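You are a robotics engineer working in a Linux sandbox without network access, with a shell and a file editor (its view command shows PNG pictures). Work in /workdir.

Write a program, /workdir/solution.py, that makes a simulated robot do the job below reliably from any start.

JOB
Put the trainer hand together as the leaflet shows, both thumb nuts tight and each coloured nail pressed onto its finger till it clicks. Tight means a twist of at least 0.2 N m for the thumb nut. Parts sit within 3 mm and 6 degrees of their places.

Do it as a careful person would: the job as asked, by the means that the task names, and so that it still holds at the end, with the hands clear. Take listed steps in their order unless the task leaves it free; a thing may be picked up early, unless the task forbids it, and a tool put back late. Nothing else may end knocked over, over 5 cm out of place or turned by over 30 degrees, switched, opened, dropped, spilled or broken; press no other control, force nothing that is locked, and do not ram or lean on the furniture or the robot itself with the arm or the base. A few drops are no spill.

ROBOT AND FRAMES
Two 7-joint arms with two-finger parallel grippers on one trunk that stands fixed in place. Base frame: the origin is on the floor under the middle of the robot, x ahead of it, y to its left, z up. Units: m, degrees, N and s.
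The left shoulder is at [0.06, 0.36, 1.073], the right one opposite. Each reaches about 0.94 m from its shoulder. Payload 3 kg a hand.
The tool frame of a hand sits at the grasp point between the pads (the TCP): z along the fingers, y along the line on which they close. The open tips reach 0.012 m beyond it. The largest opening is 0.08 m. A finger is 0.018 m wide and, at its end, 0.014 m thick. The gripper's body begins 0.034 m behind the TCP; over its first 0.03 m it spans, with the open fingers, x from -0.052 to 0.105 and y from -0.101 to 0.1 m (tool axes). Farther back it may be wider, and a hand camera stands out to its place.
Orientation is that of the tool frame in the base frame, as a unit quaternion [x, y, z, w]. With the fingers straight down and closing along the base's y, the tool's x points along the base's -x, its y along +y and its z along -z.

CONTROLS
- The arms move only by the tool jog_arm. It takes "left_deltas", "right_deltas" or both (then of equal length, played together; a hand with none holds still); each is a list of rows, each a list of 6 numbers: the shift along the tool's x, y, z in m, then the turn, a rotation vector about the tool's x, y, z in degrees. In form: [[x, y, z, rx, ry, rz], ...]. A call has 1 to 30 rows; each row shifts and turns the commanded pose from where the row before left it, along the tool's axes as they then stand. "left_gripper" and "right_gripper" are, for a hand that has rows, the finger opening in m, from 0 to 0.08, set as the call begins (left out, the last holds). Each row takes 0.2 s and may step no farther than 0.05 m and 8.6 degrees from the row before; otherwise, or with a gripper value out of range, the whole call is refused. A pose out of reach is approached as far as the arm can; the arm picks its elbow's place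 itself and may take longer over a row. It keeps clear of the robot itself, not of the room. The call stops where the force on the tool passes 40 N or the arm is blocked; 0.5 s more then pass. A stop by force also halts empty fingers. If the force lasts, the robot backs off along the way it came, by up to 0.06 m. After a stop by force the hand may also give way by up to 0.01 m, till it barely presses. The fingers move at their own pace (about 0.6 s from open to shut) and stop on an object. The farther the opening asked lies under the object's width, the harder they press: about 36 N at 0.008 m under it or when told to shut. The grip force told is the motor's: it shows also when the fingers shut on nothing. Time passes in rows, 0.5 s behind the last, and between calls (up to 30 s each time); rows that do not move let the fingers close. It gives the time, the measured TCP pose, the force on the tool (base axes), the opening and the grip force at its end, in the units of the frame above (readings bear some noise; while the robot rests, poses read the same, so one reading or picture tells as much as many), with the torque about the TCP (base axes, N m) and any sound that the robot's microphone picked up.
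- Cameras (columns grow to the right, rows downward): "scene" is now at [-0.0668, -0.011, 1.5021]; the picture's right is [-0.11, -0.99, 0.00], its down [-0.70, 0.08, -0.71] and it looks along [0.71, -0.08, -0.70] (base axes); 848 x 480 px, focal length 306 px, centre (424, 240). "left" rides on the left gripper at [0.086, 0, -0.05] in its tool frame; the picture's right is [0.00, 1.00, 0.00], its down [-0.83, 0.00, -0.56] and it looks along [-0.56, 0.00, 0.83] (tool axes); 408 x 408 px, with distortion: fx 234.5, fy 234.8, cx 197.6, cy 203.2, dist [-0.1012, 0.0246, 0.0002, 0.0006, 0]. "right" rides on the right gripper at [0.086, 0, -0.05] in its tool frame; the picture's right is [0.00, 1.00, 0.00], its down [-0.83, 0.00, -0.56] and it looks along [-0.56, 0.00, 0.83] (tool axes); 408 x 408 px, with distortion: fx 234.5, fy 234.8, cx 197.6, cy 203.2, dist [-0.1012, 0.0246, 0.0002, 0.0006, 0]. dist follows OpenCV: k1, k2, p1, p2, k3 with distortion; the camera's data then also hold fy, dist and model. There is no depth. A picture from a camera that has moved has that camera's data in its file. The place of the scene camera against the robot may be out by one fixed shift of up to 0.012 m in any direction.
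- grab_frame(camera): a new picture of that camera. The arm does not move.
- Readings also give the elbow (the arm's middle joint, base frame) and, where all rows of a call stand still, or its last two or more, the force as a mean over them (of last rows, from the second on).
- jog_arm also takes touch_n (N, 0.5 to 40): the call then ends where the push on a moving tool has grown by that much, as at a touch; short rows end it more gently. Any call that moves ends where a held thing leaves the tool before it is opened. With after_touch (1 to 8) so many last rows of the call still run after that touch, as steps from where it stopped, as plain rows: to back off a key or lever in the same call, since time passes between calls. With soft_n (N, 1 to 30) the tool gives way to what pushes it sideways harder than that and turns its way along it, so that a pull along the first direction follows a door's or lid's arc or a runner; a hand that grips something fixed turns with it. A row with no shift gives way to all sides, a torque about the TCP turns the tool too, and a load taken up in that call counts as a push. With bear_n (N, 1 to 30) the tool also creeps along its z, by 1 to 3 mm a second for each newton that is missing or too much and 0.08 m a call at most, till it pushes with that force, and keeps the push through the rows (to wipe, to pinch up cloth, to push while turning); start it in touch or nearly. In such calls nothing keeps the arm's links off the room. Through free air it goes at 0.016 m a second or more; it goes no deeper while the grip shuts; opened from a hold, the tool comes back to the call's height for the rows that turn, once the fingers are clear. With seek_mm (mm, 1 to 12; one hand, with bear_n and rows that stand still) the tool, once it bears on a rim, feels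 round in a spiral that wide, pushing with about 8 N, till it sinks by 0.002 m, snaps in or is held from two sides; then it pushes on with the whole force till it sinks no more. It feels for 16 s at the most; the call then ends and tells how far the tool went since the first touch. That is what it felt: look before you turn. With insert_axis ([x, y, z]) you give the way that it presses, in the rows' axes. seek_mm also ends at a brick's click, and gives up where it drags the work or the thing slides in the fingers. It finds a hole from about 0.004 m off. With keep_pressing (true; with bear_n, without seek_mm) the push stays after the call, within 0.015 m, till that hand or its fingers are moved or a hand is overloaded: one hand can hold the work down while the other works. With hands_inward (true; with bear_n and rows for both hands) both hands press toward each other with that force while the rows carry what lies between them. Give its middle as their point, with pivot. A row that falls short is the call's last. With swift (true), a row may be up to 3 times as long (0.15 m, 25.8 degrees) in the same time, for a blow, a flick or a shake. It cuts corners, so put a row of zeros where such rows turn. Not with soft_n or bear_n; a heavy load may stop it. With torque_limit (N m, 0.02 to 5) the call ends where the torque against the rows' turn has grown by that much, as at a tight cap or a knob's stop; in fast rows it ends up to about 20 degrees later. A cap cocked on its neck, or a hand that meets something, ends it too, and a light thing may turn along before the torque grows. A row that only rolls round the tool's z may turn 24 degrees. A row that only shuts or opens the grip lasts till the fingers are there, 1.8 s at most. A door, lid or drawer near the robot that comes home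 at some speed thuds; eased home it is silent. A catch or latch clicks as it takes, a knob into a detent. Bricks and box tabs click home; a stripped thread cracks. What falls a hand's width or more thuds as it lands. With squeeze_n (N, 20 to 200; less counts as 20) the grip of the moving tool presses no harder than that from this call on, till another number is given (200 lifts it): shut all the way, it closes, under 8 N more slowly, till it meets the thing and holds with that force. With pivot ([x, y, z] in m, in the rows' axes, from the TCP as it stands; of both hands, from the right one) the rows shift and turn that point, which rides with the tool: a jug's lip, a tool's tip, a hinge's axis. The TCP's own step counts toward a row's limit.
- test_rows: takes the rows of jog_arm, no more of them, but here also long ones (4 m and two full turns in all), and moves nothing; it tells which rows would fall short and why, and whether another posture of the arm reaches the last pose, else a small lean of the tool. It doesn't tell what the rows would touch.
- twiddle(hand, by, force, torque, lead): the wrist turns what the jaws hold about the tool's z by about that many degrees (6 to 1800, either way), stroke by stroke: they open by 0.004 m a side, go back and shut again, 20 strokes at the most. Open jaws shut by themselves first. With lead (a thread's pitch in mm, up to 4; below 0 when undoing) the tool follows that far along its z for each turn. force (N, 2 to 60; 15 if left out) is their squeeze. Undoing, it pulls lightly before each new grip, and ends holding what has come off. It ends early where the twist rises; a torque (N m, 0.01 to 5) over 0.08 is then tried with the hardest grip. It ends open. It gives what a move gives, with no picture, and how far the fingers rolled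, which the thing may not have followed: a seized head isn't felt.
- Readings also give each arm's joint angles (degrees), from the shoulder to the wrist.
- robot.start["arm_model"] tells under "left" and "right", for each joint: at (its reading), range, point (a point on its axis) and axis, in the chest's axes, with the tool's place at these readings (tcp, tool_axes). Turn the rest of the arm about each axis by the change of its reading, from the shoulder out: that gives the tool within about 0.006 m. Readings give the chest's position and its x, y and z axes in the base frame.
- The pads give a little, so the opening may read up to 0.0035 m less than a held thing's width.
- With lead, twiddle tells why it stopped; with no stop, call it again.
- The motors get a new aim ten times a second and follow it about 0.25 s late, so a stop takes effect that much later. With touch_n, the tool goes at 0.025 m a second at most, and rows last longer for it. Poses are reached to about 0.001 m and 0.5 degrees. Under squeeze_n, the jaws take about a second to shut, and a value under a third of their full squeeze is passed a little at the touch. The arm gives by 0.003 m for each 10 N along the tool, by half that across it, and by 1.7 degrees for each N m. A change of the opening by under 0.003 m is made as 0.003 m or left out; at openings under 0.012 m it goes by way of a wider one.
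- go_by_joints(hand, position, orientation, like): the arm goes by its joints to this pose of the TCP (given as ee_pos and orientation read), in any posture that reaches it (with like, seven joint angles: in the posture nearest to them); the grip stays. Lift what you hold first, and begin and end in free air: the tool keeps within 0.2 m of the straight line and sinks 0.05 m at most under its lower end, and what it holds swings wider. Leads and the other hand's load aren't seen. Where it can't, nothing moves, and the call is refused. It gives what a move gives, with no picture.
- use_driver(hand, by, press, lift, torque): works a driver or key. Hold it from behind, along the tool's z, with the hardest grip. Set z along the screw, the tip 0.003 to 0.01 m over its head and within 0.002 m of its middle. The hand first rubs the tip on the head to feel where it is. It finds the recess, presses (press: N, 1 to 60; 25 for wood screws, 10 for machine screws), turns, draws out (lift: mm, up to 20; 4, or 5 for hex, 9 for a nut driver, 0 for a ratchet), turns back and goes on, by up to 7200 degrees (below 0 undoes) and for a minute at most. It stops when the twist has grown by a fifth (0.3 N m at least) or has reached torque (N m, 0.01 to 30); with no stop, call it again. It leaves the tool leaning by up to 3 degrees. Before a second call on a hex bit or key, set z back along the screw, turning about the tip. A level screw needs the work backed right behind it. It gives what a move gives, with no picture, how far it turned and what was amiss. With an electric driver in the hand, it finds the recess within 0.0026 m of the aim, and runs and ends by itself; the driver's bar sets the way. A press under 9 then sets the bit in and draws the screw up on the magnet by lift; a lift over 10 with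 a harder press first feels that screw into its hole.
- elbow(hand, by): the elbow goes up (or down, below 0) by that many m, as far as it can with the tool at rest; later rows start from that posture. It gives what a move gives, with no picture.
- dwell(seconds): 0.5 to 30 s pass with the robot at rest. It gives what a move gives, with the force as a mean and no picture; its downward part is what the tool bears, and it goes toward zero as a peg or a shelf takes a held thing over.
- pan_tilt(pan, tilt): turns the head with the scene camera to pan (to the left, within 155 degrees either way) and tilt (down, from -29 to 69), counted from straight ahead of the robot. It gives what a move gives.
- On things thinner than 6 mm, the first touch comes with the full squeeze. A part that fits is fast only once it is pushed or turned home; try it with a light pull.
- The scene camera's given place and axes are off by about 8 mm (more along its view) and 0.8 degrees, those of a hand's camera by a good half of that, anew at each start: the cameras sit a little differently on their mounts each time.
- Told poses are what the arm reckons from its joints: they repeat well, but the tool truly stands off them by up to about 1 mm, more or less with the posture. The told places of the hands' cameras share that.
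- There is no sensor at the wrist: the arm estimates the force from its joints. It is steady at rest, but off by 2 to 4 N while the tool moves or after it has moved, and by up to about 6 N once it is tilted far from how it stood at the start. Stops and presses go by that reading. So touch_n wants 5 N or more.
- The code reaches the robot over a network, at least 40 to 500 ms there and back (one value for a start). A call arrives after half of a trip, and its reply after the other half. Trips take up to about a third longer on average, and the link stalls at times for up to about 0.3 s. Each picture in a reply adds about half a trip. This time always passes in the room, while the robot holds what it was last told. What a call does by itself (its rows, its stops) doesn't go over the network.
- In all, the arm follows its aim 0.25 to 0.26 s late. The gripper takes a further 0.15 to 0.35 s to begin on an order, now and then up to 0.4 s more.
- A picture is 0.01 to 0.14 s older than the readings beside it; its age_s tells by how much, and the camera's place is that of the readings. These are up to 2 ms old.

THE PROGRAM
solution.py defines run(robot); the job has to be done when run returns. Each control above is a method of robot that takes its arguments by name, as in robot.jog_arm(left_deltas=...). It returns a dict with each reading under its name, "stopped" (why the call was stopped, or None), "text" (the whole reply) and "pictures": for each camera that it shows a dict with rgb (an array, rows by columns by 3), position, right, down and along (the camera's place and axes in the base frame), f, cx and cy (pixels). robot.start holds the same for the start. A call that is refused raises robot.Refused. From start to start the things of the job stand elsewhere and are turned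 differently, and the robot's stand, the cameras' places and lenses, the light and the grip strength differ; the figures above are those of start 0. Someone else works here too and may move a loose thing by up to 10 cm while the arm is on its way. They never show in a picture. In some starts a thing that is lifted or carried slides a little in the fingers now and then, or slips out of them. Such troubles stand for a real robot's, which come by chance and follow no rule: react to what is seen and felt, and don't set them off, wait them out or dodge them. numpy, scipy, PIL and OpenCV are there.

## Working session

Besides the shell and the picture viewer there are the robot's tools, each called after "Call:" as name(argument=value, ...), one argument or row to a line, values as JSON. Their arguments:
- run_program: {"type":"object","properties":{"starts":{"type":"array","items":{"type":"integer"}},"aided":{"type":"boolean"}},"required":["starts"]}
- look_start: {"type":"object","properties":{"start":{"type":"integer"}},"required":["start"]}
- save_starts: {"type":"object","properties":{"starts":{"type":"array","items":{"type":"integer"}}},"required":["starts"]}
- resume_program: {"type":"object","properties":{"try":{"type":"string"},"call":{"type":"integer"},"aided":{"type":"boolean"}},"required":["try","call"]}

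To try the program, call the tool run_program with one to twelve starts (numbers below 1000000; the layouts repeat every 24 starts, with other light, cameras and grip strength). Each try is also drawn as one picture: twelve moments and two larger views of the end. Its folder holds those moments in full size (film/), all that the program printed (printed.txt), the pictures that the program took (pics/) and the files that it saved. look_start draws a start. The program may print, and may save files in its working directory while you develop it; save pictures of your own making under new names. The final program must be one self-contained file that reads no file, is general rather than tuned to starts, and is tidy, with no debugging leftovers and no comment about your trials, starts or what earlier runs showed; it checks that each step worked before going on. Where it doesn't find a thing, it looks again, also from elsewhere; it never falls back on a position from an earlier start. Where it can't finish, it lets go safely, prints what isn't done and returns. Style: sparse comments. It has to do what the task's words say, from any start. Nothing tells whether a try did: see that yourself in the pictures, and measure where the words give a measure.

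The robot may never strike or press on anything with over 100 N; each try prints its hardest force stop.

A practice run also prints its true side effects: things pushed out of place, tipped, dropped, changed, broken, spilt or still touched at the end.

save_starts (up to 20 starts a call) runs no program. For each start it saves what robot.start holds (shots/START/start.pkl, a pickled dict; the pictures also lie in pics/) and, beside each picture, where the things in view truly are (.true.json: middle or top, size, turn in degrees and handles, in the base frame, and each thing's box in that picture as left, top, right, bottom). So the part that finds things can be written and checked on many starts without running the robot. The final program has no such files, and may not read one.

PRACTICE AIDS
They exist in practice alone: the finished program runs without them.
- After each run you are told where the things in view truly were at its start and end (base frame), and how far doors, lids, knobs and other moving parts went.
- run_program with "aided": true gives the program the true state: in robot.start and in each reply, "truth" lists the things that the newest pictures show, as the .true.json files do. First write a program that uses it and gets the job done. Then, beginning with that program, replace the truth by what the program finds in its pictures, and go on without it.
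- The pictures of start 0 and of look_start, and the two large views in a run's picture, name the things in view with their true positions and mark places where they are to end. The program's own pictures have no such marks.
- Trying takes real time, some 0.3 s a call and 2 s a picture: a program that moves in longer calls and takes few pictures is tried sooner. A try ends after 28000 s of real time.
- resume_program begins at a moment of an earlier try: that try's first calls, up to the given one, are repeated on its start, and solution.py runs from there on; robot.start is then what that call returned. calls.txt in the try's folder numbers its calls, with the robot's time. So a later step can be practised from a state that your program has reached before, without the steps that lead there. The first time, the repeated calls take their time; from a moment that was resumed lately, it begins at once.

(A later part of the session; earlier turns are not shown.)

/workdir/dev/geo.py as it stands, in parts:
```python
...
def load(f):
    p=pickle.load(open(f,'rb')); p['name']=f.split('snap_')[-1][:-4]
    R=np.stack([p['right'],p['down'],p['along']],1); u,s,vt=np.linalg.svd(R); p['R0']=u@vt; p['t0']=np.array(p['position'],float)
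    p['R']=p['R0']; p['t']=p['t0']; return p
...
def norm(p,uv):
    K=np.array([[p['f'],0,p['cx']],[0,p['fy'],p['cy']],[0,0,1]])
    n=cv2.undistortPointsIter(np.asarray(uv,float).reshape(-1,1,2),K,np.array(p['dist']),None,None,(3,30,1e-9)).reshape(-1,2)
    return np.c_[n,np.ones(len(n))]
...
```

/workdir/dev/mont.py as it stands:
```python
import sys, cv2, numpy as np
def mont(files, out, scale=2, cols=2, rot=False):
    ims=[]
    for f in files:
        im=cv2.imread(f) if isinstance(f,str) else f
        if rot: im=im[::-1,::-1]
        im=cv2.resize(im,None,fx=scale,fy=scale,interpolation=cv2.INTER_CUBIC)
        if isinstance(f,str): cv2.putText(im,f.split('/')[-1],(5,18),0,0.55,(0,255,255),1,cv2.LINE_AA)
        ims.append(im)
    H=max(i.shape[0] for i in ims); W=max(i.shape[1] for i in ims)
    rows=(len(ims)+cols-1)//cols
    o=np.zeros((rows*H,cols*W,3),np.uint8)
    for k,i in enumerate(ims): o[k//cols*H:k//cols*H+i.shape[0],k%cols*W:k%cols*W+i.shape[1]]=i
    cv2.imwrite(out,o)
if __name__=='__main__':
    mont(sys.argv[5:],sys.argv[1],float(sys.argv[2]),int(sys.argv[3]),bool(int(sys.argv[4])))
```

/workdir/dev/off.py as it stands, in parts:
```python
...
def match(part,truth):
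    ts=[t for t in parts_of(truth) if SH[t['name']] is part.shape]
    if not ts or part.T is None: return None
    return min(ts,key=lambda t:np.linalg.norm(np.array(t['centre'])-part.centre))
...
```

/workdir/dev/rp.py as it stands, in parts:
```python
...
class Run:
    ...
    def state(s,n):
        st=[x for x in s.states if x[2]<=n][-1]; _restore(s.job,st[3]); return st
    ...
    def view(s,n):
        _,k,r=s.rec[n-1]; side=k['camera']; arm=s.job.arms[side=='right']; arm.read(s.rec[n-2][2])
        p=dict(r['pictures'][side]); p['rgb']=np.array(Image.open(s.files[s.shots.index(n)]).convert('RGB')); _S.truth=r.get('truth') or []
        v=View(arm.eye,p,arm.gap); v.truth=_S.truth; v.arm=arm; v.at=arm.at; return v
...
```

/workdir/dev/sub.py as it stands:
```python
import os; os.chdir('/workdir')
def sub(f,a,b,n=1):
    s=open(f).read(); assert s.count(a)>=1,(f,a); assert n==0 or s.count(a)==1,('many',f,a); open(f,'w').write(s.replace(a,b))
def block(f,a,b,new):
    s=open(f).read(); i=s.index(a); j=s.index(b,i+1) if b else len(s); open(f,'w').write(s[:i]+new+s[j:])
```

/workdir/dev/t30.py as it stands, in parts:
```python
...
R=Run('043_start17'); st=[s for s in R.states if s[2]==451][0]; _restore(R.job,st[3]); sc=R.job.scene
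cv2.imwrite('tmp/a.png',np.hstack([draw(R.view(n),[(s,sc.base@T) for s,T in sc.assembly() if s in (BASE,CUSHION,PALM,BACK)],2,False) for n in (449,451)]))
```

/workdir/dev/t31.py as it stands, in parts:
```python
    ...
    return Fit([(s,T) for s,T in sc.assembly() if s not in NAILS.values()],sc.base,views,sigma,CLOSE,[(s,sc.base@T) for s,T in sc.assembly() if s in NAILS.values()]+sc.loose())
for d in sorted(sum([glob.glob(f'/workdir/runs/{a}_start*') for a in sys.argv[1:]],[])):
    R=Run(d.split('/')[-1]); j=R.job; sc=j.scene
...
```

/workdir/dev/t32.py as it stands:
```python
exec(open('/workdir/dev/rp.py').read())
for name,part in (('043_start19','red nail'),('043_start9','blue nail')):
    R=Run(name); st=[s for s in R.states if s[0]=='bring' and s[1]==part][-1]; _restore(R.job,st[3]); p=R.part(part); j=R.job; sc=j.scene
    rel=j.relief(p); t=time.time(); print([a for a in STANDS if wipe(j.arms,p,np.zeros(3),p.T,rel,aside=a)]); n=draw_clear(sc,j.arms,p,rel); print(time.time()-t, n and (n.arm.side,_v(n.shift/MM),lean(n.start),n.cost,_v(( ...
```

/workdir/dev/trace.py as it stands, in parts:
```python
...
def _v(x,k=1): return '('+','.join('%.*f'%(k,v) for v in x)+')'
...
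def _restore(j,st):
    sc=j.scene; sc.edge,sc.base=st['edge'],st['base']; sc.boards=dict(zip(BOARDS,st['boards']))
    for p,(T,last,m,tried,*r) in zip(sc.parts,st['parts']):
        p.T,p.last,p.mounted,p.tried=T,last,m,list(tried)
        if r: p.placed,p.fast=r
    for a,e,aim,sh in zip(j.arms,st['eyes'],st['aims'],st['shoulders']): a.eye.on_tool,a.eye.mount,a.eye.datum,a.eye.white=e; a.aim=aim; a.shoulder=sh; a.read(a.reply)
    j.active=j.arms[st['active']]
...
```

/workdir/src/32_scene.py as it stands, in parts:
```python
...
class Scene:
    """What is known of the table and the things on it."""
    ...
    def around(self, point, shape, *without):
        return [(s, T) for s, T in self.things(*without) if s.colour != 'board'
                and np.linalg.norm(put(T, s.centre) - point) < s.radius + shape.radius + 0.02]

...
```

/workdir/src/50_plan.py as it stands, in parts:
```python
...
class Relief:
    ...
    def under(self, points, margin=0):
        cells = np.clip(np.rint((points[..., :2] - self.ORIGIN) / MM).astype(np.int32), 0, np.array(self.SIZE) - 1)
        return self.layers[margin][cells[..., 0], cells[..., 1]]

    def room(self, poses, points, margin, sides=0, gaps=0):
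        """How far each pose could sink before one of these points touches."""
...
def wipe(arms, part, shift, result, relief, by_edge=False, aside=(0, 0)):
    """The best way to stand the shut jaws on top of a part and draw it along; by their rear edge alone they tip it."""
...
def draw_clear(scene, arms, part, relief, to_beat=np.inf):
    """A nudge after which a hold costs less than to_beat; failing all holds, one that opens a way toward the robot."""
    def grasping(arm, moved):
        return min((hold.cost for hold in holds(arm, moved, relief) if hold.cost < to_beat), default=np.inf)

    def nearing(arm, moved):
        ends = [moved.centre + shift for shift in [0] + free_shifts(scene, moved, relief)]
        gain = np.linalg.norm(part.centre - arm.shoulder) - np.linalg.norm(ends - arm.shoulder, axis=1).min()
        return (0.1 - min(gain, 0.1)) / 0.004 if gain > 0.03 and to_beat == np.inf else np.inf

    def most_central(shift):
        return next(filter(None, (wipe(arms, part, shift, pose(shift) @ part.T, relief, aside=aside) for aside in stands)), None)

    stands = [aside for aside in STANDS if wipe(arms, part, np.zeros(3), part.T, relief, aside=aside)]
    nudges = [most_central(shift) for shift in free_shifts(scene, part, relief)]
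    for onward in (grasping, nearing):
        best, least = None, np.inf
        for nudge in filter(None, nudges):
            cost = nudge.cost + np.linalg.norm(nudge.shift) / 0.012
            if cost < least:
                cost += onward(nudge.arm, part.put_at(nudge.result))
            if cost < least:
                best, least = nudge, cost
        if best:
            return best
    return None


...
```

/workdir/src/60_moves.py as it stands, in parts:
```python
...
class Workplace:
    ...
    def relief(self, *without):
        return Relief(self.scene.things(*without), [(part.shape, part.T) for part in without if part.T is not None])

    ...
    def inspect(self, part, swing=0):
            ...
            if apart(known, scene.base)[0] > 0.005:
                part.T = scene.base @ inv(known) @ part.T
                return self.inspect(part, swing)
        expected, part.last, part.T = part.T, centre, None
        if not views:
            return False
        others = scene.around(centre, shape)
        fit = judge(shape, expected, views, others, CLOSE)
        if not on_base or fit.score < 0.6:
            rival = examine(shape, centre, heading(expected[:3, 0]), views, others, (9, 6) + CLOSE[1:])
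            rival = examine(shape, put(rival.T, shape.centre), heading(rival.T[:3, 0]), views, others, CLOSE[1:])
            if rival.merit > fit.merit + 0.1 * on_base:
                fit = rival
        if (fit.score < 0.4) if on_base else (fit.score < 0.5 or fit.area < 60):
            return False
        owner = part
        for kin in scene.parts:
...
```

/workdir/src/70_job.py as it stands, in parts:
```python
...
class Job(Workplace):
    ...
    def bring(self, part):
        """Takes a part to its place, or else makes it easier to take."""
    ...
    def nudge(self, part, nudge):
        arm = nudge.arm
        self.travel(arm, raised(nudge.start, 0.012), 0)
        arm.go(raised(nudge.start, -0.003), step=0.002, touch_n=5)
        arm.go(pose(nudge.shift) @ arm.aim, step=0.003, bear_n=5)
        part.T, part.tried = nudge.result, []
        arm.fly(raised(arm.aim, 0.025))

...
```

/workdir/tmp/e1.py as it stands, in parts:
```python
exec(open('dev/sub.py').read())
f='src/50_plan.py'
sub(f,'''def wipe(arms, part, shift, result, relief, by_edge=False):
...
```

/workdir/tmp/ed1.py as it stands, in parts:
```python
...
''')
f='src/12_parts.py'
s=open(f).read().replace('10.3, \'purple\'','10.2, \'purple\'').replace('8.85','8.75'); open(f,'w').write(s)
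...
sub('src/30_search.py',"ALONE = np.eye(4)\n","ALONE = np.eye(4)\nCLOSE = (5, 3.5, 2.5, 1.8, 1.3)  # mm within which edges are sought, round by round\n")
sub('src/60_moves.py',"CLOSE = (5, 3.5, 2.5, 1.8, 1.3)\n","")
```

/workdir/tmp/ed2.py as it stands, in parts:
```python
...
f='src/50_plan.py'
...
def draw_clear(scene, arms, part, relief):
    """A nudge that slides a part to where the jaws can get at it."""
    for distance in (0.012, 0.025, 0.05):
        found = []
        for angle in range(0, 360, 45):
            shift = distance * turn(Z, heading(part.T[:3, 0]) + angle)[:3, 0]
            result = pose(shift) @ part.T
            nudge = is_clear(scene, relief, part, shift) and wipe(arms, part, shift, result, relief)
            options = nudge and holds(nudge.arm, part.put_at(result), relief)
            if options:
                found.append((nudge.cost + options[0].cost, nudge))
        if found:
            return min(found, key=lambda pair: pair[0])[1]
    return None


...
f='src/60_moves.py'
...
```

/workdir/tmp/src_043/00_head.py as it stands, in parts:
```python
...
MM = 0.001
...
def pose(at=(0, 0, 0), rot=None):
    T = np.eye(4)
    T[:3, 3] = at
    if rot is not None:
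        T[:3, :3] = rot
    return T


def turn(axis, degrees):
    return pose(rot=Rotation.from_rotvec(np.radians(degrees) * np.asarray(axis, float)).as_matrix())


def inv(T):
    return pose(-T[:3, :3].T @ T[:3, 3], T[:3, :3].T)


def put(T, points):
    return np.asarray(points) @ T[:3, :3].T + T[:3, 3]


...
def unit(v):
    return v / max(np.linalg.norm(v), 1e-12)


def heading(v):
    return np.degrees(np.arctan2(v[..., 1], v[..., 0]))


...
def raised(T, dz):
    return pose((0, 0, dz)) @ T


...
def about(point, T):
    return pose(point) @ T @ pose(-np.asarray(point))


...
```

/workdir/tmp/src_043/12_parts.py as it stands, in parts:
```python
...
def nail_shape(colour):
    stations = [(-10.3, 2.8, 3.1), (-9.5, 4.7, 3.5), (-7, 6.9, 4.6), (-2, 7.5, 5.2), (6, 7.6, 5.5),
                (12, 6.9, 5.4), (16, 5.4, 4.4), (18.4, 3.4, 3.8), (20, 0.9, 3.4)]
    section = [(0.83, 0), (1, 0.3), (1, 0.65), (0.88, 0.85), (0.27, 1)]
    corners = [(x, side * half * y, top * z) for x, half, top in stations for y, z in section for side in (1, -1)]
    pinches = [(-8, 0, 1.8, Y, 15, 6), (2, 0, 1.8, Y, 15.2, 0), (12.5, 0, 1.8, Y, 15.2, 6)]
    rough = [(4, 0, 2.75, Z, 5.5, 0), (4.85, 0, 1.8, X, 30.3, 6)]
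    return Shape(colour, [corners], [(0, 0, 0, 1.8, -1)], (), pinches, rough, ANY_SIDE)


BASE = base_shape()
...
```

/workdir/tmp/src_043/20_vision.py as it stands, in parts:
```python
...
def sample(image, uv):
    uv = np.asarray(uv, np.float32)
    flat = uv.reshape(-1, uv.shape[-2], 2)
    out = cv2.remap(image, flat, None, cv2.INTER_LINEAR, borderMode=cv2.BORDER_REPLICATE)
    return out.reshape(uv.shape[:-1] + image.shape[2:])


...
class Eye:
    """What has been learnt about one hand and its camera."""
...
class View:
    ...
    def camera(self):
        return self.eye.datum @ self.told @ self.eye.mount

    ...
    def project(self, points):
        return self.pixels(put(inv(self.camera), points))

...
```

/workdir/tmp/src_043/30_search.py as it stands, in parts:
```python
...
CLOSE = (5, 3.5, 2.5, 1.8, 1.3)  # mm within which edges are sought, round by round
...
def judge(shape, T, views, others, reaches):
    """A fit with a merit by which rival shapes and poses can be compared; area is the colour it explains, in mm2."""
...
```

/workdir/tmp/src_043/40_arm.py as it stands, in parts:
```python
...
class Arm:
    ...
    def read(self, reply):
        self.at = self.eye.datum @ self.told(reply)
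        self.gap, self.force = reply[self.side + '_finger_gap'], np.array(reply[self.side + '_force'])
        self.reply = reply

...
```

```bash
cd /workdir && grep -H "inspect .* nail" runs/0[2-4]*/trace.txt | grep -E "tilt [0-9]+/([4-9][0-9]|1[0-9][0-9])" | grep -v 044_ | sed -E 's/runs\///; s/\/trace.txt://; s/ +/ /g; s/seat.*//; s/inspect //' | cut -c1-130 | head -70; ls runs | cut -c1-3 | uniq | tr '\n' ' '; ls runs/*/rec.pkl | wc -l
```

```text
020_start7 527 1260 teal nail True score0.62 n112 area228 err(-0.4,-0.6,1.6) yaw95.0 tilt 29/90 at(659,-292,757) gap0.14
020_start7 534 1272 teal nail True score0.59 n115 area222 err(-0.4,-0.4,1.7) yaw94.3 tilt 31/90 at(659,-291,757) gap0.13
020_start7 541 1285 teal nail True score0.62 n114 area227 err(-0.1,-0.5,1.1) yaw94.6 tilt 31/90 at(660,-291,757) gap0.13
020_start7 548 1297 teal nail True score0.59 n115 area221 err(-0.1,-0.4,1.3) yaw94.2 tilt 30/90 at(660,-291,757) gap0.12
020_start7 555 1309 teal nail True score0.60 n115 area224 err(-0.3,-0.4,1.4) yaw94.3 tilt 30/90 at(660,-291,757) gap0.12
020_start7 562 1320 teal nail True score0.59 n115 area222 err(-0.2,-0.5,1.3) yaw95.1 tilt 31/90 at(660,-291,757) gap0.12
020_start7 569 1332 teal nail True score0.60 n115 area220 err(-0.2,-0.4,1.3) yaw94.9 tilt 29/90 at(660,-291,757) gap0.13
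020_start7 576 1344 teal nail True score0.62 n115 area223 err(-0.4,-0.4,1.7) yaw94.4 tilt 29/90 at(659,-291,757) gap0.13
020_start7 583 1357 teal nail True score0.61 n115 area219 err(-0.4,-0.6,1.4) yaw95.2 tilt 31/90 at(659,-292,757) gap0.12
020_start7 651 1470 teal nail True score0.63 n115 area223 err(0.4,-0.7,1.6) yaw94.8 tilt 30/90 at(659,-292,757) gap0.13
020_start7 658 1482 teal nail True score0.62 n114 area222 err(0.2,-0.7,1.8) yaw94.7 tilt 31/90 at(659,-292,758) gap0.17
020_start7 665 1495 teal nail True score0.62 n114 area224 err(0.3,-0.7,1.8) yaw94.8 tilt 31/90 at(659,-292,758) gap0.16
020_start7 672 1507 teal nail True score0.61 n115 area228 err(0.6,-0.8,1.5) yaw95.0 tilt 30/90 at(659,-292,757) gap0.18
020_start7 679 1519 teal nail True score0.61 n114 area224 err(0.5,-0.8,1.4) yaw94.9 tilt 31/90 at(659,-292,757) gap0.16
020_start7 691 1538 teal nail True score0.92 n114 area359 err(-1.7,0.0,2.4) yaw-179.2 tilt 4/179 at(667,-294,753) gap0.04
020_start7 725 1629 teal nail True score0.74 n120 area259 err(-0.8,-0.7,1.9) yaw-179.5 tilt 1/179 at(610,150,745) gap0.03
020_start7 764 1747 teal nail True score0.62 n163 area261 err(-0.6,-0.2,-0.9) yaw177.5 tilt 174/179 at(609,152,742) gap0.01
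022_start0 91 163 teal nail True score0.81 n146 area357 err(-0.1,0.8,0.5) yaw178.9 tilt 179/179 at(687,-253,752) gap0.11
022_start2 129 248 teal nail True score0.72 n150 area355 err(-0.6,-0.1,1.0) yaw-180.0 tilt 179/179 at(704,-237,752) gap0.01
022_start21 111 194 teal nail True score0.76 n153 area356 err(0.0,0.4,0.9) yaw-180.0 tilt 179/179 at(703,-185,752) gap0.01
022_start3 125 255 teal nail True score0.76 n146 area367 err(1.0,0.0,1.3) yaw179.6 tilt 179/179 at(710,-280,752) gap0.13
022_start5 165 253 teal nail True score0.76 n146 area353 err(0.2,-0.2,0.3) yaw179.1 tilt 179/179 at(719,-244,751) gap0.09
039_start10 534 1285 red nail True score0.80 n163 area339 err(-1.1,0.3,0.6) yaw177.0 tilt 176/179 at(759,-285,752) gap0.13
042_start6 368 1673 red nail True err(-0.1,-0.0,0.3) yaw-5.4 tilt 42/42 
042_start6 387 1705 red nail True err(0.5,6.1,-6.0) yaw-1.3 tilt 77/179 at(590,5,751)
042_start6 397 1733 red nail True score0.76 n147 area225 err(-0.7,0.4,-0.3) yaw-147.0 tilt 108/107 at(588,59,755) gap0.18
042_start6 407 1756 red nail True score0.75 n161 area283 err(-0.3,0.9,0.4) yaw178.6 tilt 176/179 at(581,79,743) gap0.11
043_start171342 2038 red nail True score0.75 n152 area303 err(-0.9,-1.1,0.0) yaw179.4 tilt 179/179 at(718,-68,757) gap0.05
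043_start191202 1761 red nail True err(0.3,-0.8,1.8) yaw-176.8 tilt 7/179 
043_start191433 1998 red nail True score0.75 n161 area254 err(-0.1,-0.2,0.4) yaw178.7 tilt 177/179 
043_start191454 2016 red nail True score0.77 n163 area250 err(-0.1,-0.2,0.4) yaw178.8 tilt 177/179 
043_start9 967 1599 blue nail True score0.82 n160 area267 err(-0.5,-1.0,0.4) yaw-178.2 tilt 177/179 at(598,-22,757) gap0.15
043_start9 973 1605 blue nail True score0.81 n160 area266 err(-0.6,-1.2,0.5) yaw-178.1 tilt 176/179 at(598,-22,758) gap0.15
043_start91740 2496 blue nail True score0.73 n133 area123 err(0.1,-0.2,-0.1) yaw-179.0 tilt 177/179 at(599,-21,757) gap0.12
002 004 005 006 007 008 009 010 011 012 013 014 015 016 017 018 019 020 021 022 023 024 025 026 027 028 029 030 031 032 033 034 035 036 037 038 039 040 041 042 043 044 76
```

```bash
cd /workdir && ls -d runs/*/rec.pkl | cut -d/ -f2 | tr '\n' ' '; cat > dev/t33.py <<'EOF'
# collect all nail inspections with truth: (run, call, part name, true tilt)
exec(open('/workdir/dev/rp.py').read())
import re
out=[]
for d in sorted(glob.glob('/workdir/runs/*/rec.pkl')):
    d=os.path.dirname(d)
    if not glob.glob(d+'/pics/*.png'): continue
    for l in open(d+'/trace.txt'):
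        m=re.match(r'\s*(\d+)\s+\d+\s+inspect (\w+ nail) True .*tilt (\d+)/(\d+)',l)
        if m: out.append((d.split('/')[-1],int(m[1]),m[2],int(m[3]),int(m[4]),'seat' in l))
pickle.dump(out,open('tmp/nail_insp.pkl','wb'))
print(len(out),[o for o in out if o[4]>60 and not (o[0].startswith('044') and o[1]>110)])
EOF
python3 dev/t33.py; df -h /workdir | tail -1
```

```text
019_start13 019_start2 020_start10 020_start13 020_start17 020_start19 020_start2 020_start7 021_start2 022_start0 022_start17 022_start2 022_start21 022_start3 022_start5 022_start8 023_start1 023_start13 023_start2 023_start21 023_start22 023_start5 023_start8 024_start2 025_start2 026_start48 026_start51 026_start53 026_start55 026_start56 026_start60 026_start62 026_start64 026_start65 026_start67 026_start68 026_start71 027_start2 030_start67 031_start67 032_start67 033_start67 034_start67 035_start67 036_start67 037_start67 038_start2 038_start4 039_start1 039_start10 039_start11 039_start13 039_start15 039_start18 039_start21 039_start22 039_start6 039_start64 039_start68 039_start9 040_start6 041_start6 042_start6 043_start0 043_start12 043_start14 043_start17 043_start19 043_start22 043_start23 043_start3 043_start5 043_start7 043_start8 043_start9 044_start19 766 [('039_start10', 534, 'red nail', 176, 179, False), ('042_start6', 387, 'red nail', 77, 179, False), ('042_start6', 397, 'red nail', 108, 107, False), ('042_start6', 407, 'red nail', 176, 179, False), ('043_start17', 1342, 'red nail', 179, 179, False), ('043_start19', 1202, 'red nail', 7, 179, True), ('043_start19', 1433, 'red nail', 177, 179, True), ('043_start19', 1454, 'red nail', 177, 179, True), ('043_start9', 967, 'blue nail', 177, 179, False), ('043_start9', 973, 'blue nail', 176, 179, False), ('043_start9', 1740, 'blue nail',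 177, 179, False), ('044_start19', 29, 'red nail', 178, 179, True), ('044_start19', 39, 'red nail', 128, 127, False), ('044_start19', 59, 'red nail', 6, 179, False), ('044_start19', 79, 'red nail', 16, 165, True), ('044_start19', 100, 'red nail', 15, 165, True)]
/dev/vda        252G  3.9G   78G   5% /
```

```bash
cd /workdir && cat > dev/t34.py <<'EOF'
exec(open('/workdir/dev/rp.py').read())
out=pickle.load(open('tmp/nail_insp.pkl','rb'))
sel=[o for o in out if o[4]>160 and not (o[0].startswith('044') and o[1] not in (59,79)) and o[1] not in (973,1740,1454)]+[o for o in out if o[4]==0 and not o[5] and o[2]=='red nail' and o[0] in('043_start19','039_start10','043_start17')][:3]
tiles=[]
for name,n,part,a,b,_ in sel:
    R=Run(name); R.state(n); ks=[k for k in R.shots if k<=n][-2:]
    for k in ks:
        v=R.view(k); ts=[t for t in v.truth if t['name']==part.replace(' ',' trainer ')]
        if not ts: tiles.append(np.zeros((256,256,3),np.uint8)); continue
        uv=v.project(np.array(ts[0]['centre']))
        im=cv2.getRectSubPix(np.ascontiguousarray(v.raw[...,::-1]),(76,76),tuple(map(float,uv))); im=cv2.resize(im,(256,256),interpolation=cv2.INTER_CUBIC)
        cv2.putText(im,'%s %d %d/%d'%(name[:3]+name[9:],k,a,b),(2,12),0,.4,(255,255,255)); tiles.append(im)
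while len(tiles)%6: tiles.append(np.zeros((256,256,3),np.uint8))
cv2.imwrite('tmp/a.png',np.vstack([np.hstack(tiles[i:i+6]) for i in range(0,len(tiles),6)]))
EOF
python3 dev/t34.py
```

```text
(no output)
```

View /workdir/tmp/a.png

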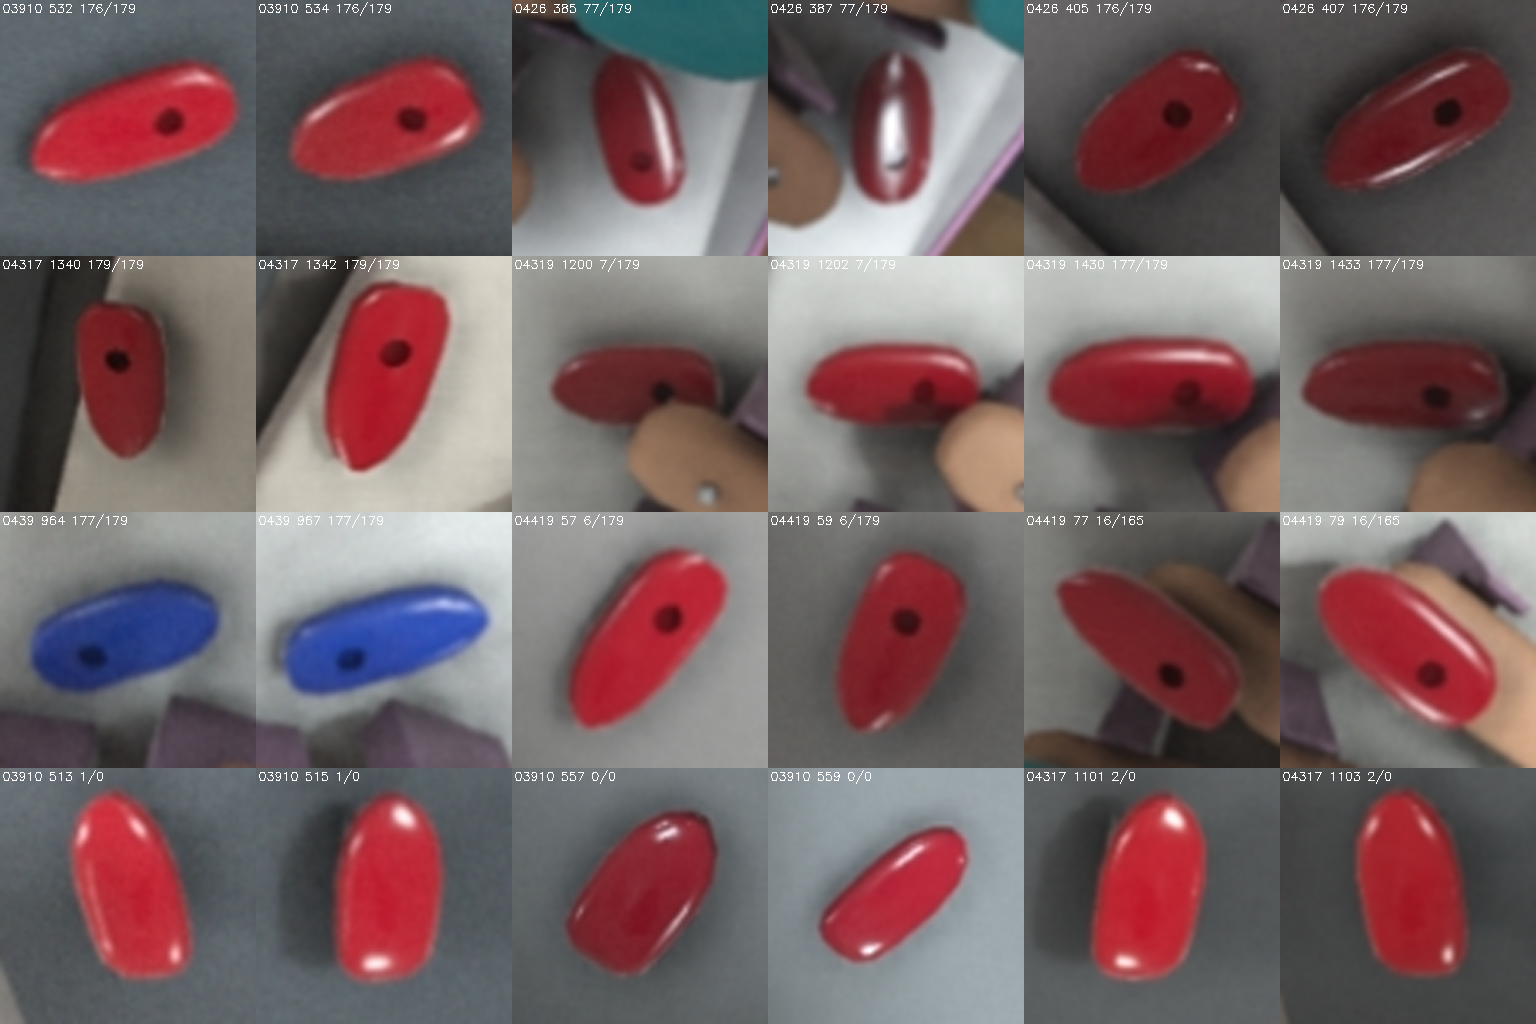

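```bash
cd /workdir && cat > dev/t35.py <<'EOF'
# cache nail inspections (views + true pose) for quick experiments
exec(open('/workdir/dev/rp.py').read())
out=pickle.load(open('tmp/nail_insp.pkl','rb')); rng=np.random.default_rng(0)
sel=[o for o in out if (o[4]>30 and not (o[0].startswith('044') and o[1]>150)) or (o[4]<=30 and rng.random()<.35)]
cases=[]; R=None
for name,n,part,a,b,seat in sel:
    if R is None or not R.dir.endswith(name): R=Run(name)
    sts=[x for x in R.states if x[2]>=n]
    if not sts: continue
    _restore(R.job,sts[0][3]); p=R.part(part); sc=R.job.scene
    if p.T is None: continue
    vs=[]
    for k in [k for k in R.shots if k<=n][-2:]:
        v=R.view(k); e=v.eye; pic=dict(R.rec[k-1][2]['pictures'][v.arm.side]); pic['rgb']=v.raw
        vs.append(((e.on_tool,e.mount,e.datum,e.white),pic,v.gap))
    names={id(q.shape):q.name for q in sc.parts}
    cases.append((name,n,part,a,b,seat,p.T,vs,[(names.get(id(s),'base'),T) for s,T in sc.around(p.centre,p.shape,p)]))
pickle.dump(cases,open('tmp/nail_cases.pkl','wb')); print(len(cases))
EOF
python3 dev/t35.py; cat > dev/nc.py <<'EOF'
exec(open('/workdir/dev/rp.py').read())
_P={p.name:p.shape for p in Scene().parts}; _P['base']=BASE
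def cases(key=lambda c:True):
    for c in pickle.load(open('/workdir/tmp/nail_cases.pkl','rb')):
        if not key(c): continue
        name,n,part,a,b,seat,T,vs,others=c; views=[]
        for e,pic,gap in vs:
            eye=Eye(e[0]); eye.mount,eye.datum,eye.white=e[1:]; views.append(View(eye,pic,gap))
        yield '%s@%d %s %d/%d'%(name,n,part.split()[0],a,b),b,_P[part],T,views,[(_P[s],P) for s,P in others]
EOF
cat > dev/t36.py <<'EOF'
exec(open('/workdir/dev/nc.py').read())
tiles=[]
for tag,b,shape,T,views,others in cases(lambda c:c[4]>160):
    if T[2,2]>0: T=T@about(shape.centre,turn(X,180))
    h=shape.holes; shape.holes=[]; f=judge(shape,T,views,others,CLOSE); shape.holes=h
    g=np.stack(np.meshgrid(np.arange(-6,6.01,.1),np.arange(-6,6.01,.1),[0],indexing='ij'),-1)[:,:,0]*MM; res=[]; rays=[]
    for v in views:
        im=sample(v.rgb,v.project(put(f.T,g))); L=im.max(2); S=cv2.GaussianBlur(L,(0,0),6); c=np.array(np.unravel_index(S[30:-30,30:-30].argmin(),(61,61)))+30
        lab,_=ndimage.label(L<(S[tuple(c)]+np.median(L))/2); m=lab==lab[tuple(c)]; ctr=g[m].mean(0)
        res.append(_v(ctr[:2]/MM)+'r%.1f d%.2f'%(np.sqrt(m.sum()/np.pi)/10,S[tuple(c)]/np.median(L)))
        o=put(inv(f.T),v.camera[:3,3]); rays.append((o,unit(ctr-o)))
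    A=sum(np.eye(3)-np.outer(d,d) for o,d in rays); x=np.linalg.solve(A,sum((np.eye(3)-np.outer(d,d))@o for o,d in rays))
    f2=judge(shape,T,views,others,CLOSE)
    print(tag,'%.2f'%f.score,res,_v(x/MM),'holes %.2f'%f2.holes)
EOF
python3 dev/t36.py
```

```text
246
039_start10@534 red 176/179 0.90 ['(-0.7,-0.1)r2.1 d0.49', '(-1.2,0.1)r2.1 d0.48'] (-0.8,-0.3,0.5) holes 0.77
042_start6@387 red 77/179 0.87 ['(-3.6,0.5)r4.0 d0.87', '(-3.6,-0.7)r4.3 d0.56'] (-3.9,0.6,-0.1) holes 0.00
042_start6@407 red 176/179 0.86 ['(-0.6,-0.2)r2.2 d0.47', '(-0.9,0.1)r2.2 d0.33'] (-0.8,-0.0,-0.1) holes 0.71
043_start17@1342 red 179/179 0.88 ['(-0.8,-0.1)r2.1 d0.29', '(-1.1,-0.3)r2.1 d0.49'] (-1.2,-0.2,-0.4) holes 0.79
043_start19@1202 red 7/179 0.91 ['(-1.0,-0.2)r2.2 d0.36', '(-0.7,-3.3)r4.2 d0.60'] (-0.6,-1.8,0.0) holes 0.61
043_start19@1433 red 177/179 0.86 ['(-1.2,-3.2)r4.0 d0.55', '(-1.0,-0.5)r2.2 d0.43'] (-0.9,-2.1,0.2) holes 0.66
043_start19@1454 red 177/179 0.89 ['(-0.8,-3.3)r4.1 d0.52', '(-0.9,-0.4)r2.2 d0.47'] (-0.6,-2.4,0.6) holes 0.66
043_start9@967 blue 177/179 0.93 ['(-0.9,-0.2)r2.2 d0.54', '(-0.8,0.7)r2.2 d0.54'] (-0.8,-0.2,-0.5) holes 0.72
043_start9@973 blue 176/179 0.95 ['(-0.8,0.6)r2.2 d0.52', '(-1.0,-0.1)r2.2 d0.56'] (-0.8,-0.2,-0.5) holes 0.74
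043_start9@1740 blue 177/179 0.78 ['(-0.3,0.0)r2.2 d0.38', '(-1.5,-0.8)r2.0 d0.41'] (0.1,-0.3,-1.4) holes 0.57
044_start19@29 red 178/179 0.89 ['(-1.0,-0.5)r2.2 d0.43', '(-0.7,-3.4)r4.1 d0.53'] (-0.6,-2.7,0.9) holes 0.62
044_start19@59 red 6/179 0.94 ['(-1.3,0.2)r2.1 d0.48', '(-0.7,-0.0)r2.1 d0.47'] (-1.0,0.1,-0.1) holes 0.76
044_start19@79 red 16/165 0.88 ['(-0.9,-0.3)r2.1 d0.33', '(-0.8,-0.2)r2.2 d0.51'] (-0.9,-0.3,0.1) holes 0.77
044_start19@100 red 15/165 0.91 ['(-0.9,0.1)r2.2 d0.34', '(-0.8,-0.1)r2.2 d0.50'] (-0.9,-0.1,0.3) holes 0.70
044_start19@120 red 16/165 0.93 ['(-0.9,-0.1)r2.1 d0.32', '(-0.8,-0.0)r2.1 d0.51'] (-0.8,-0.0,0.0) holes 0.76
044_start19@143 red 16/165 0.95 ['(-1.0,-0.1)r2.1 d0.33', '(-0.6,0.1)r2.2 d0.51'] (-0.8,-0.1,0.3) holes 0.74
```

```bash
cd /workdir && python3 - <<'EOF'
exec(open('dev/sub.py').read())
sub('src/12_parts.py',"[(0, 0, 0, 1.8, -1)]","[(-0.9, 0, 0, 2.15, -1)]")
EOF
cat > dev/t37.py <<'EOF'
exec(open('/workdir/dev/nc.py').read())
rows=[]
for tag,b,shape,T,views,others in cases():
    c=put(T,shape.centre); yaw=heading(T[:3,0]); fits=[]
    for rest in shape.rests:
        for flip in (0,180):
            fits.append(judge(shape,pose(c)@turn(Z,yaw+flip)@turn(X,rest)@pose(-shape.centre),views,others,CLOSE[1:]))
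    def best(k):
        f=max([f for f in fits if k(f.T[2,2])],key=lambda f:f.merit,default=None); return (f.merit,f.score,f.holes) if f else (0,0,0)
    rows.append((tag,b,best(lambda z:z>.7),best(lambda z:z<-.7),best(lambda z:abs(z)<=.7)))
    if b>30: print(tag,np.round(rows[-1][2:],2).tolist())
pickle.dump(rows,open('tmp/t37.pkl','wb'))
U=[r for r in rows if r[1]<=30]
print(np.percentile([r[3][2] for r in U],[50,90,97,100]).round(2),np.percentile([r[2][0]-r[3][0] for r in U],[0,3,10,50]).round(2))
for r in sorted(U,key=lambda r:-r[3][2])[:6]+sorted(U,key=lambda r:r[2][0]-r[3][0])[:6]: print(r[0],np.round(r[2:],2).tolist())
EOF
time python3 dev/t37.py
```

```text
039_start10@534 red 176/179 [[1.19, 0.79, 0.0], [1.48, 0.91, 0.98], [1.06, 0.71, 0.0]]
042_start6@368 red 42/42 [[1.06, 0.83, 0.0], [0.68, 0.49, 0.0], [0.6, 0.48, 0.0]]
042_start6@387 red 77/179 [[-1.34, 0.0, 0.0], [0.12, 0.42, 0.0], [0.79, 0.75, 0.0]]
042_start6@397 red 108/107 [[0.0, 0.0, 0.0], [0.0, 0.0, 0.0], [1.31, 0.89, 0.86]]
042_start6@407 red 176/179 [[1.1, 0.75, 0.0], [1.41, 0.89, 0.99], [0.84, 0.55, 0.0]]
043_start17@1342 red 179/179 [[1.18, 0.81, 0.0], [1.44, 0.9, 0.98], [0.81, 0.58, 0.0]]
043_start19@1202 red 7/179 [[1.15, 0.87, 0.0], [1.21, 0.82, 0.68], [1.08, 0.84, 0.0]]
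043_start19@1433 red 177/179 [[1.05, 0.73, 0.0], [1.32, 0.86, 0.85], [0.99, 0.71, 0.0]]
043_start19@1454 red 177/179 [[1.05, 0.74, 0.0], [1.34, 0.88, 0.89], [0.97, 0.71, 0.0]]
043_start9@967 blue 177/179 [[1.1, 0.77, 0.0], [1.46, 0.95, 0.99], [1.01, 0.73, 0.0]]
043_start9@973 blue 176/179 [[1.1, 0.77, 0.0], [1.45, 0.95, 0.97], [1.0, 0.72, 0.0]]
043_start9@1740 blue 177/179 [[0.75, 0.63, 0.0], [1.03, 0.81, 0.71], [0.6, 0.56, 0.0]]
044_start19@29 red 178/179 [[1.08, 0.76, 0.0], [1.34, 0.87, 0.85], [0.97, 0.7, 0.0]]
044_start19@39 red 128/127 [[0.9, 0.61, 0.0], [0.37, 0.28, 0.11], [1.03, 0.67, 0.38]]
044_start19@59 red 6/179 [[1.28, 0.88, 0.0], [1.51, 0.94, 0.98], [1.02, 0.71, 0.0]]
044_start19@79 red 16/165 [[1.12, 0.75, 0.0], [1.42, 0.88, 0.97], [0.9, 0.58, 0.0]]
044_start19@100 red 15/165 [[1.22, 0.83, 0.0], [1.49, 0.93, 0.99], [0.97, 0.55, 0.36]]
044_start19@120 red 16/165 [[1.25, 0.86, 0.0], [1.5, 0.94, 0.98], [0.95, 0.53, 0.37]]
044_start19@143 red 16/165 [[1.25, 0.86, 0.0], [1.5, 0.95, 0.97], [0.98, 0.55, 0.38]]
[0. 0. 0. 0.] [0.28 0.3  0.31 0.34]
038_start2@479 purple 14/14 [[1.27, 0.94, 0.0], [0.86, 0.57, 0.0], [0.96, 0.69, 0.0]]
038_start2@506 purple 1/0 [[1.19, 0.87, 0.0], [0.86, 0.58, 0.0], [0.74, 0.48, 0.0]]
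038_start2@518 purple 1/0 [[1.18, 0.87, 0.0], [0.86, 0.58, 0.0], [0.81, 0.54, 0.0]]
038_start2@696 teal 1/0 [[1.34, 0.97, 0.0], [1.01, 0.67, 0.0], [1.02, 0.72, 0.0]]
038_start2@720 red 2/0 [[1.27, 0.91, 0.0], [0.94, 0.61, 0.0], [0.86, 0.56, 0.0]]
038_start2@736 yellow 2/0 [[1.36, 0.95, 0.0], [1.01, 0.64, 0.0], [0.59, 0.37, 0.0]]
043_start3@1188 teal 1/0 [[1.18, 0.86, 0.0], [0.9, 0.62, 0.0], [0.85, 0.56, 0.0]]
043_start8@693 purple 2/0 [[1.11, 0.81, 0.0], [0.82, 0.56, 0.0], [0.78, 0.51, 0.0]]
043_start5@1700 purple 2/0 [[1.13, 0.82, 0.0], [0.85, 0.58, 0.0], [0.8, 0.53, 0.0]]
043_start3@653 purple 1/0 [[1.11, 0.81, 0.0], [0.82, 0.55, 0.0], [0.68, 0.41, 0.0]]
043_start3@1787 purple 2/0 [[1.13, 0.83, 0.0], [0.84, 0.57, 0.0], [0.79, 0.55, 0.0]]
043_start3@657 purple 1/0 [[1.13, 0.82, 0.0], [0.84, 0.56, 0.0], [0.73, 0.46, 0.0]]
real	0m39.028s
user	0m38.772s
sys	0m0.423s
```

```bash
cd /workdir && python3 - <<'EOF'
exec(open('dev/sub.py').read())
sub('src/60_moves.py',"if not on_base or fit.score < 0.6:","if not on_base or fit.score < 0.6 or part.is_nail:")
f='src/50_plan.py'
sub(f,'''        return next(filter(None, (wipe(arms, part, shift, pose(shift) @ part.T, relief, aside=aside) for aside in stands)), None)
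''','''        result = pose(shift) @ part.T
        result = raised(result, -max(relief.room(result[None], part.shape.corners, 0)[0], 0))
        return next(filter(None, (wipe(arms, part, shift, result, relief, aside=aside) for aside in stands)), None)
''')
sub(f,'''            cost = nudge.cost + np.linalg.norm(nudge.shift) / 0.012
''','''            uneven = np.ptp(relief.under(put(nudge.result, part.shape.corners))) > 0.002
            cost = nudge.cost + np.linalg.norm(nudge.shift) / 0.012 + 5 * uneven
''')
EOF
python3 dev/t32.py; grep -H " nudge " runs/0{26,39,43}*/trace.txt | sed -E 's/runs\///; s/\/trace.txt://; s/ +/ /g' | head -40
cat > dev/t38.py <<'EOF'
# replay all nudges with the present planner
exec(open('/workdir/dev/rp.py').read())
for d in sorted(sum([glob.glob(f'/workdir/runs/{a}_start*') for a in sys.argv[1:]],[])):
    ls=[l for l in open(d+'/trace.txt') if ' nudge ' in l and '!!' not in l]
    if not ls: continue
    R=Run(d.split('/')[-1]); j=R.job
    for l in ls:
        n=int(l.split()[0]); st=[s for s in R.states if s[0]=='bring' and s[2]<=n][-1]; _restore(j,st[3]); p=R.part(st[1]); out=[]
        j.nudge=lambda p,n: out.append((n.arm.side,_v(n.shift/MM,0),round(float(n.cost),1))); t=time.time()
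        try: j.bring(p)
        except Exception as e: out.append(repr(e)[:50])
        print(d.split('/')[-1],' '.join(l.split()[3:]),'->',out,'%.0fs'%(time.time()-t))
EOF
python3 dev/t38.py 039 043
```

```text
[(6, 0), (6, -5), (12, 0), (12, -5)]
5.55038857460022 ('right', '(-45.2,21.3,0.0)', np.float64(8.537736462515939e-07), np.float64(0.022429877282541966), '(-1.4,-12.6,15.7)')
[(0, 5), (6, 0), (6, 5), (12, 5)]
1.6902132034301758 ('right', '(-15.2,-19.8,0.0)', np.float64(0.0), np.float64(1.5567665764053082), '(-4.1,2.8,15.4)')
026_start48 79 171 nudge cushion l shift(-18,-18,0) lean28 c8.3
026_start51 218 328 nudge ring finger r shift(14,1,-0) lean0 c0.5
026_start53 201 379 nudge ring finger r shift(-23,-11,0) lean24 c6.4
026_start55 218 324 nudge ring finger r shift(-17,-18,0) lean0 c0.1
026_start56 220 384 nudge ring finger r shift(0,-105,0) lean28 c8.7
026_start56 238 420 nudge ring finger r shift(-20,-77,0) lean24 c7.3
026_start56 254 448 nudge ring finger r shift(-50,-0,0) lean24 c5.3
026_start64 401 859 nudge rear nut r shift(-1,-14,-0) lean0 c0.5
026_start64 439 925 nudge rear nut r shift(1,14,0) lean0 c0.4
026_start64 455 948 nudge rear nut r shift(-1,-14,-0) lean0 c0.4
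026_start64 494 1012 nudge rear nut r shift(1,14,0) lean0 c0.4
026_start64 510 1032 nudge rear nut r shift(1,14,0) lean0 c0.4
026_start64 518 1045 nudge rear nut r shift(1,14,0) lean0 c0.4
026_start64 526 1058 nudge rear nut r shift(2,-14,0) lean0 c0.6
026_start64 534 1070 nudge rear nut r shift(2,-14,-0) lean0 c0.6
026_start64 542 1081 nudge rear nut r shift(-2,14,0) lean0 c0.6
026_start64 550 1094 nudge rear nut r shift(-2,14,-0) lean0 c0.6
026_start64 558 1108 nudge rear nut r shift(2,-14,0) lean0 c0.6
026_start64 566 1119 nudge rear nut r shift(2,-14,-0) lean0 c0.6
026_start64 574 1130 nudge rear nut r shift(2,-14,-0) lean0 c0.6
026_start64 613 1191 nudge rear nut r shift(2,-14,0) lean0 c0.6
026_start64 621 1202 nudge rear nut r shift(-1,-14,-0) lean0 c0.5
026_start64 629 1216 nudge rear nut r shift(-1,-14,-0) lean0 c0.5
026_start64 637 1228 nudge rear nut r shift(-2,14,0) lean0 c0.6
026_start64 645 1242 nudge rear nut r shift(1,14,0) lean0 c0.4
026_start64 653 1255 nudge rear nut r shift(2,-14,0) lean0 c0.6
026_start64 661 1266 nudge rear nut r shift(-2,14,0) lean0 c0.6
026_start64 677 1287 nudge rear nut r shift(-1,-14,-0) lean0 c0.5
026_start64 685 1300 nudge rear nut r shift(1,14,0) lean0 c0.4
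026_start64 693 1312 nudge rear nut r shift(1,14,0) lean0 c0.4
026_start64 709 1332 nudge rear nut r shift(-1,-14,-0) lean0 c0.5
026_start64 747 1394 nudge rear nut r shift(-2,14,-0) lean0 c0.6
026_start64 755 1407 nudge rear nut r shift(1,14,0) lean0 c0.4
026_start64 763 1420 nudge rear nut r shift(2,-14,0) lean0 c0.6
026_start64 771 1433 nudge rear nut r shift(-2,14,0) lean0 c0.6
039_start21 218 349 nudge ring finger r shift(9,8,0) lean0 c0.1
039_start21 226 366 nudge ring finger r shift(-1,-14,-0) lean0 c0.3
039_start21 234 380 nudge ring finger r shift(-50,3,0) lean0 c0.1
039_start21 243 402 nudge ring finger r shift(-9,-8,0) lean0 c0.1
039_start22 252 357 nudge ring finger r shift(-25,-0,0) lean24 c5.0
039_start21 ring finger r shift(9,8,0) lean0 c0.1 -> [('right', '(9,8,0)', 0.1)] 5s
039_start21 ring finger r shift(-1,-14,-0) lean0 c0.3 -> [('right', '(-1,-14,-0)', 0.3)] 0s
039_start21 ring finger r shift(-50,3,0) lean0 c0.1 -> [('right', '(-50,3,0)', 0.1)] 6s
039_start21 ring finger r shift(-9,-8,0) lean0 c0.1 -> [('right', '(-9,-8,0)', 0.1)] 6s
039_start22 ring finger r shift(-25,-0,0) lean24 c5.0 -> [('right', '(-25,-0,0)', 5.0)] 6s
043_start0 cushion l shift(-0,-12,0) lean28 c9.7 -> [('left', '(-50,0,0)', 8.4)] 5s
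043_start12 little finger r shift(14,-0,-0) lean0 c0.4 -> [('right', '(14,-0,-0)', 0.4)] 0s
043_start14 cushion l shift(17,18,0) lean16 c3.2 -> [('left', '(17,18,0)', 3.2)] 7s
043_start22 ring finger r shift(-25,-0,0) lean24 c5.2 -> [('right', '(-25,-0,0)', 5.2)] 6s
043_start3 ring finger r shift(14,1,-0) lean0 c0.5 -> [('right', '(14,1,-0)', 0.5)] 0s
043_start3 ring finger r shift(14,1,-0) lean0 c0.5 -> [('right', '(14,1,-0)', 0.5)] 0s
043_start3 ring finger r shift(14,1,-0) lean0 c0.5 -> [('right', '(14,1,-0)', 0.5)] 0s
043_start3 ring finger r shift(14,1,-0) lean0 c0.5 -> [('right', '(14,1,-0)', 0.5)] 0s
043_start3 ring finger r shift(14,1,-0) lean0 c0.5 -> [('right', '(14,1,-0)', 0.5)] 0s
043_start3 ring finger r shift(14,1,-0) lean0 c0.5 -> [('right', '(14,1,-0)', 0.5)] 0s
043_start3 ring finger r shift(-8,12,-0) lean8 c2.6 -> [('right', '(-8,12,-0)', 2.6)] 0s
043_start5 ring finger r shift(-22,-11,0) lean24 c6.8 -> [('right', '(-22,-11,0)', 6.8)] 6s
043_start8 ring finger r shift(-0,-105,0) lean28 c8.6 -> [('right', '(-0,-105,0)', 8.6)] 5s
043_start8 ring finger r shift(-0,-80,0) lean28 c8.8 -> [('right', '(-0,-80,0)', 8.8)] 3s
043_start8 ring finger r shift(-14,2,-0) lean28 c8.6 -> [('right', '(-14,2,-0)', 8.6)] 0s
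043_start8 ring finger r shift(-80,0,0) lean24 c6.6 -> [('right', '(-80,0,0)', 6.6)] 4s
```

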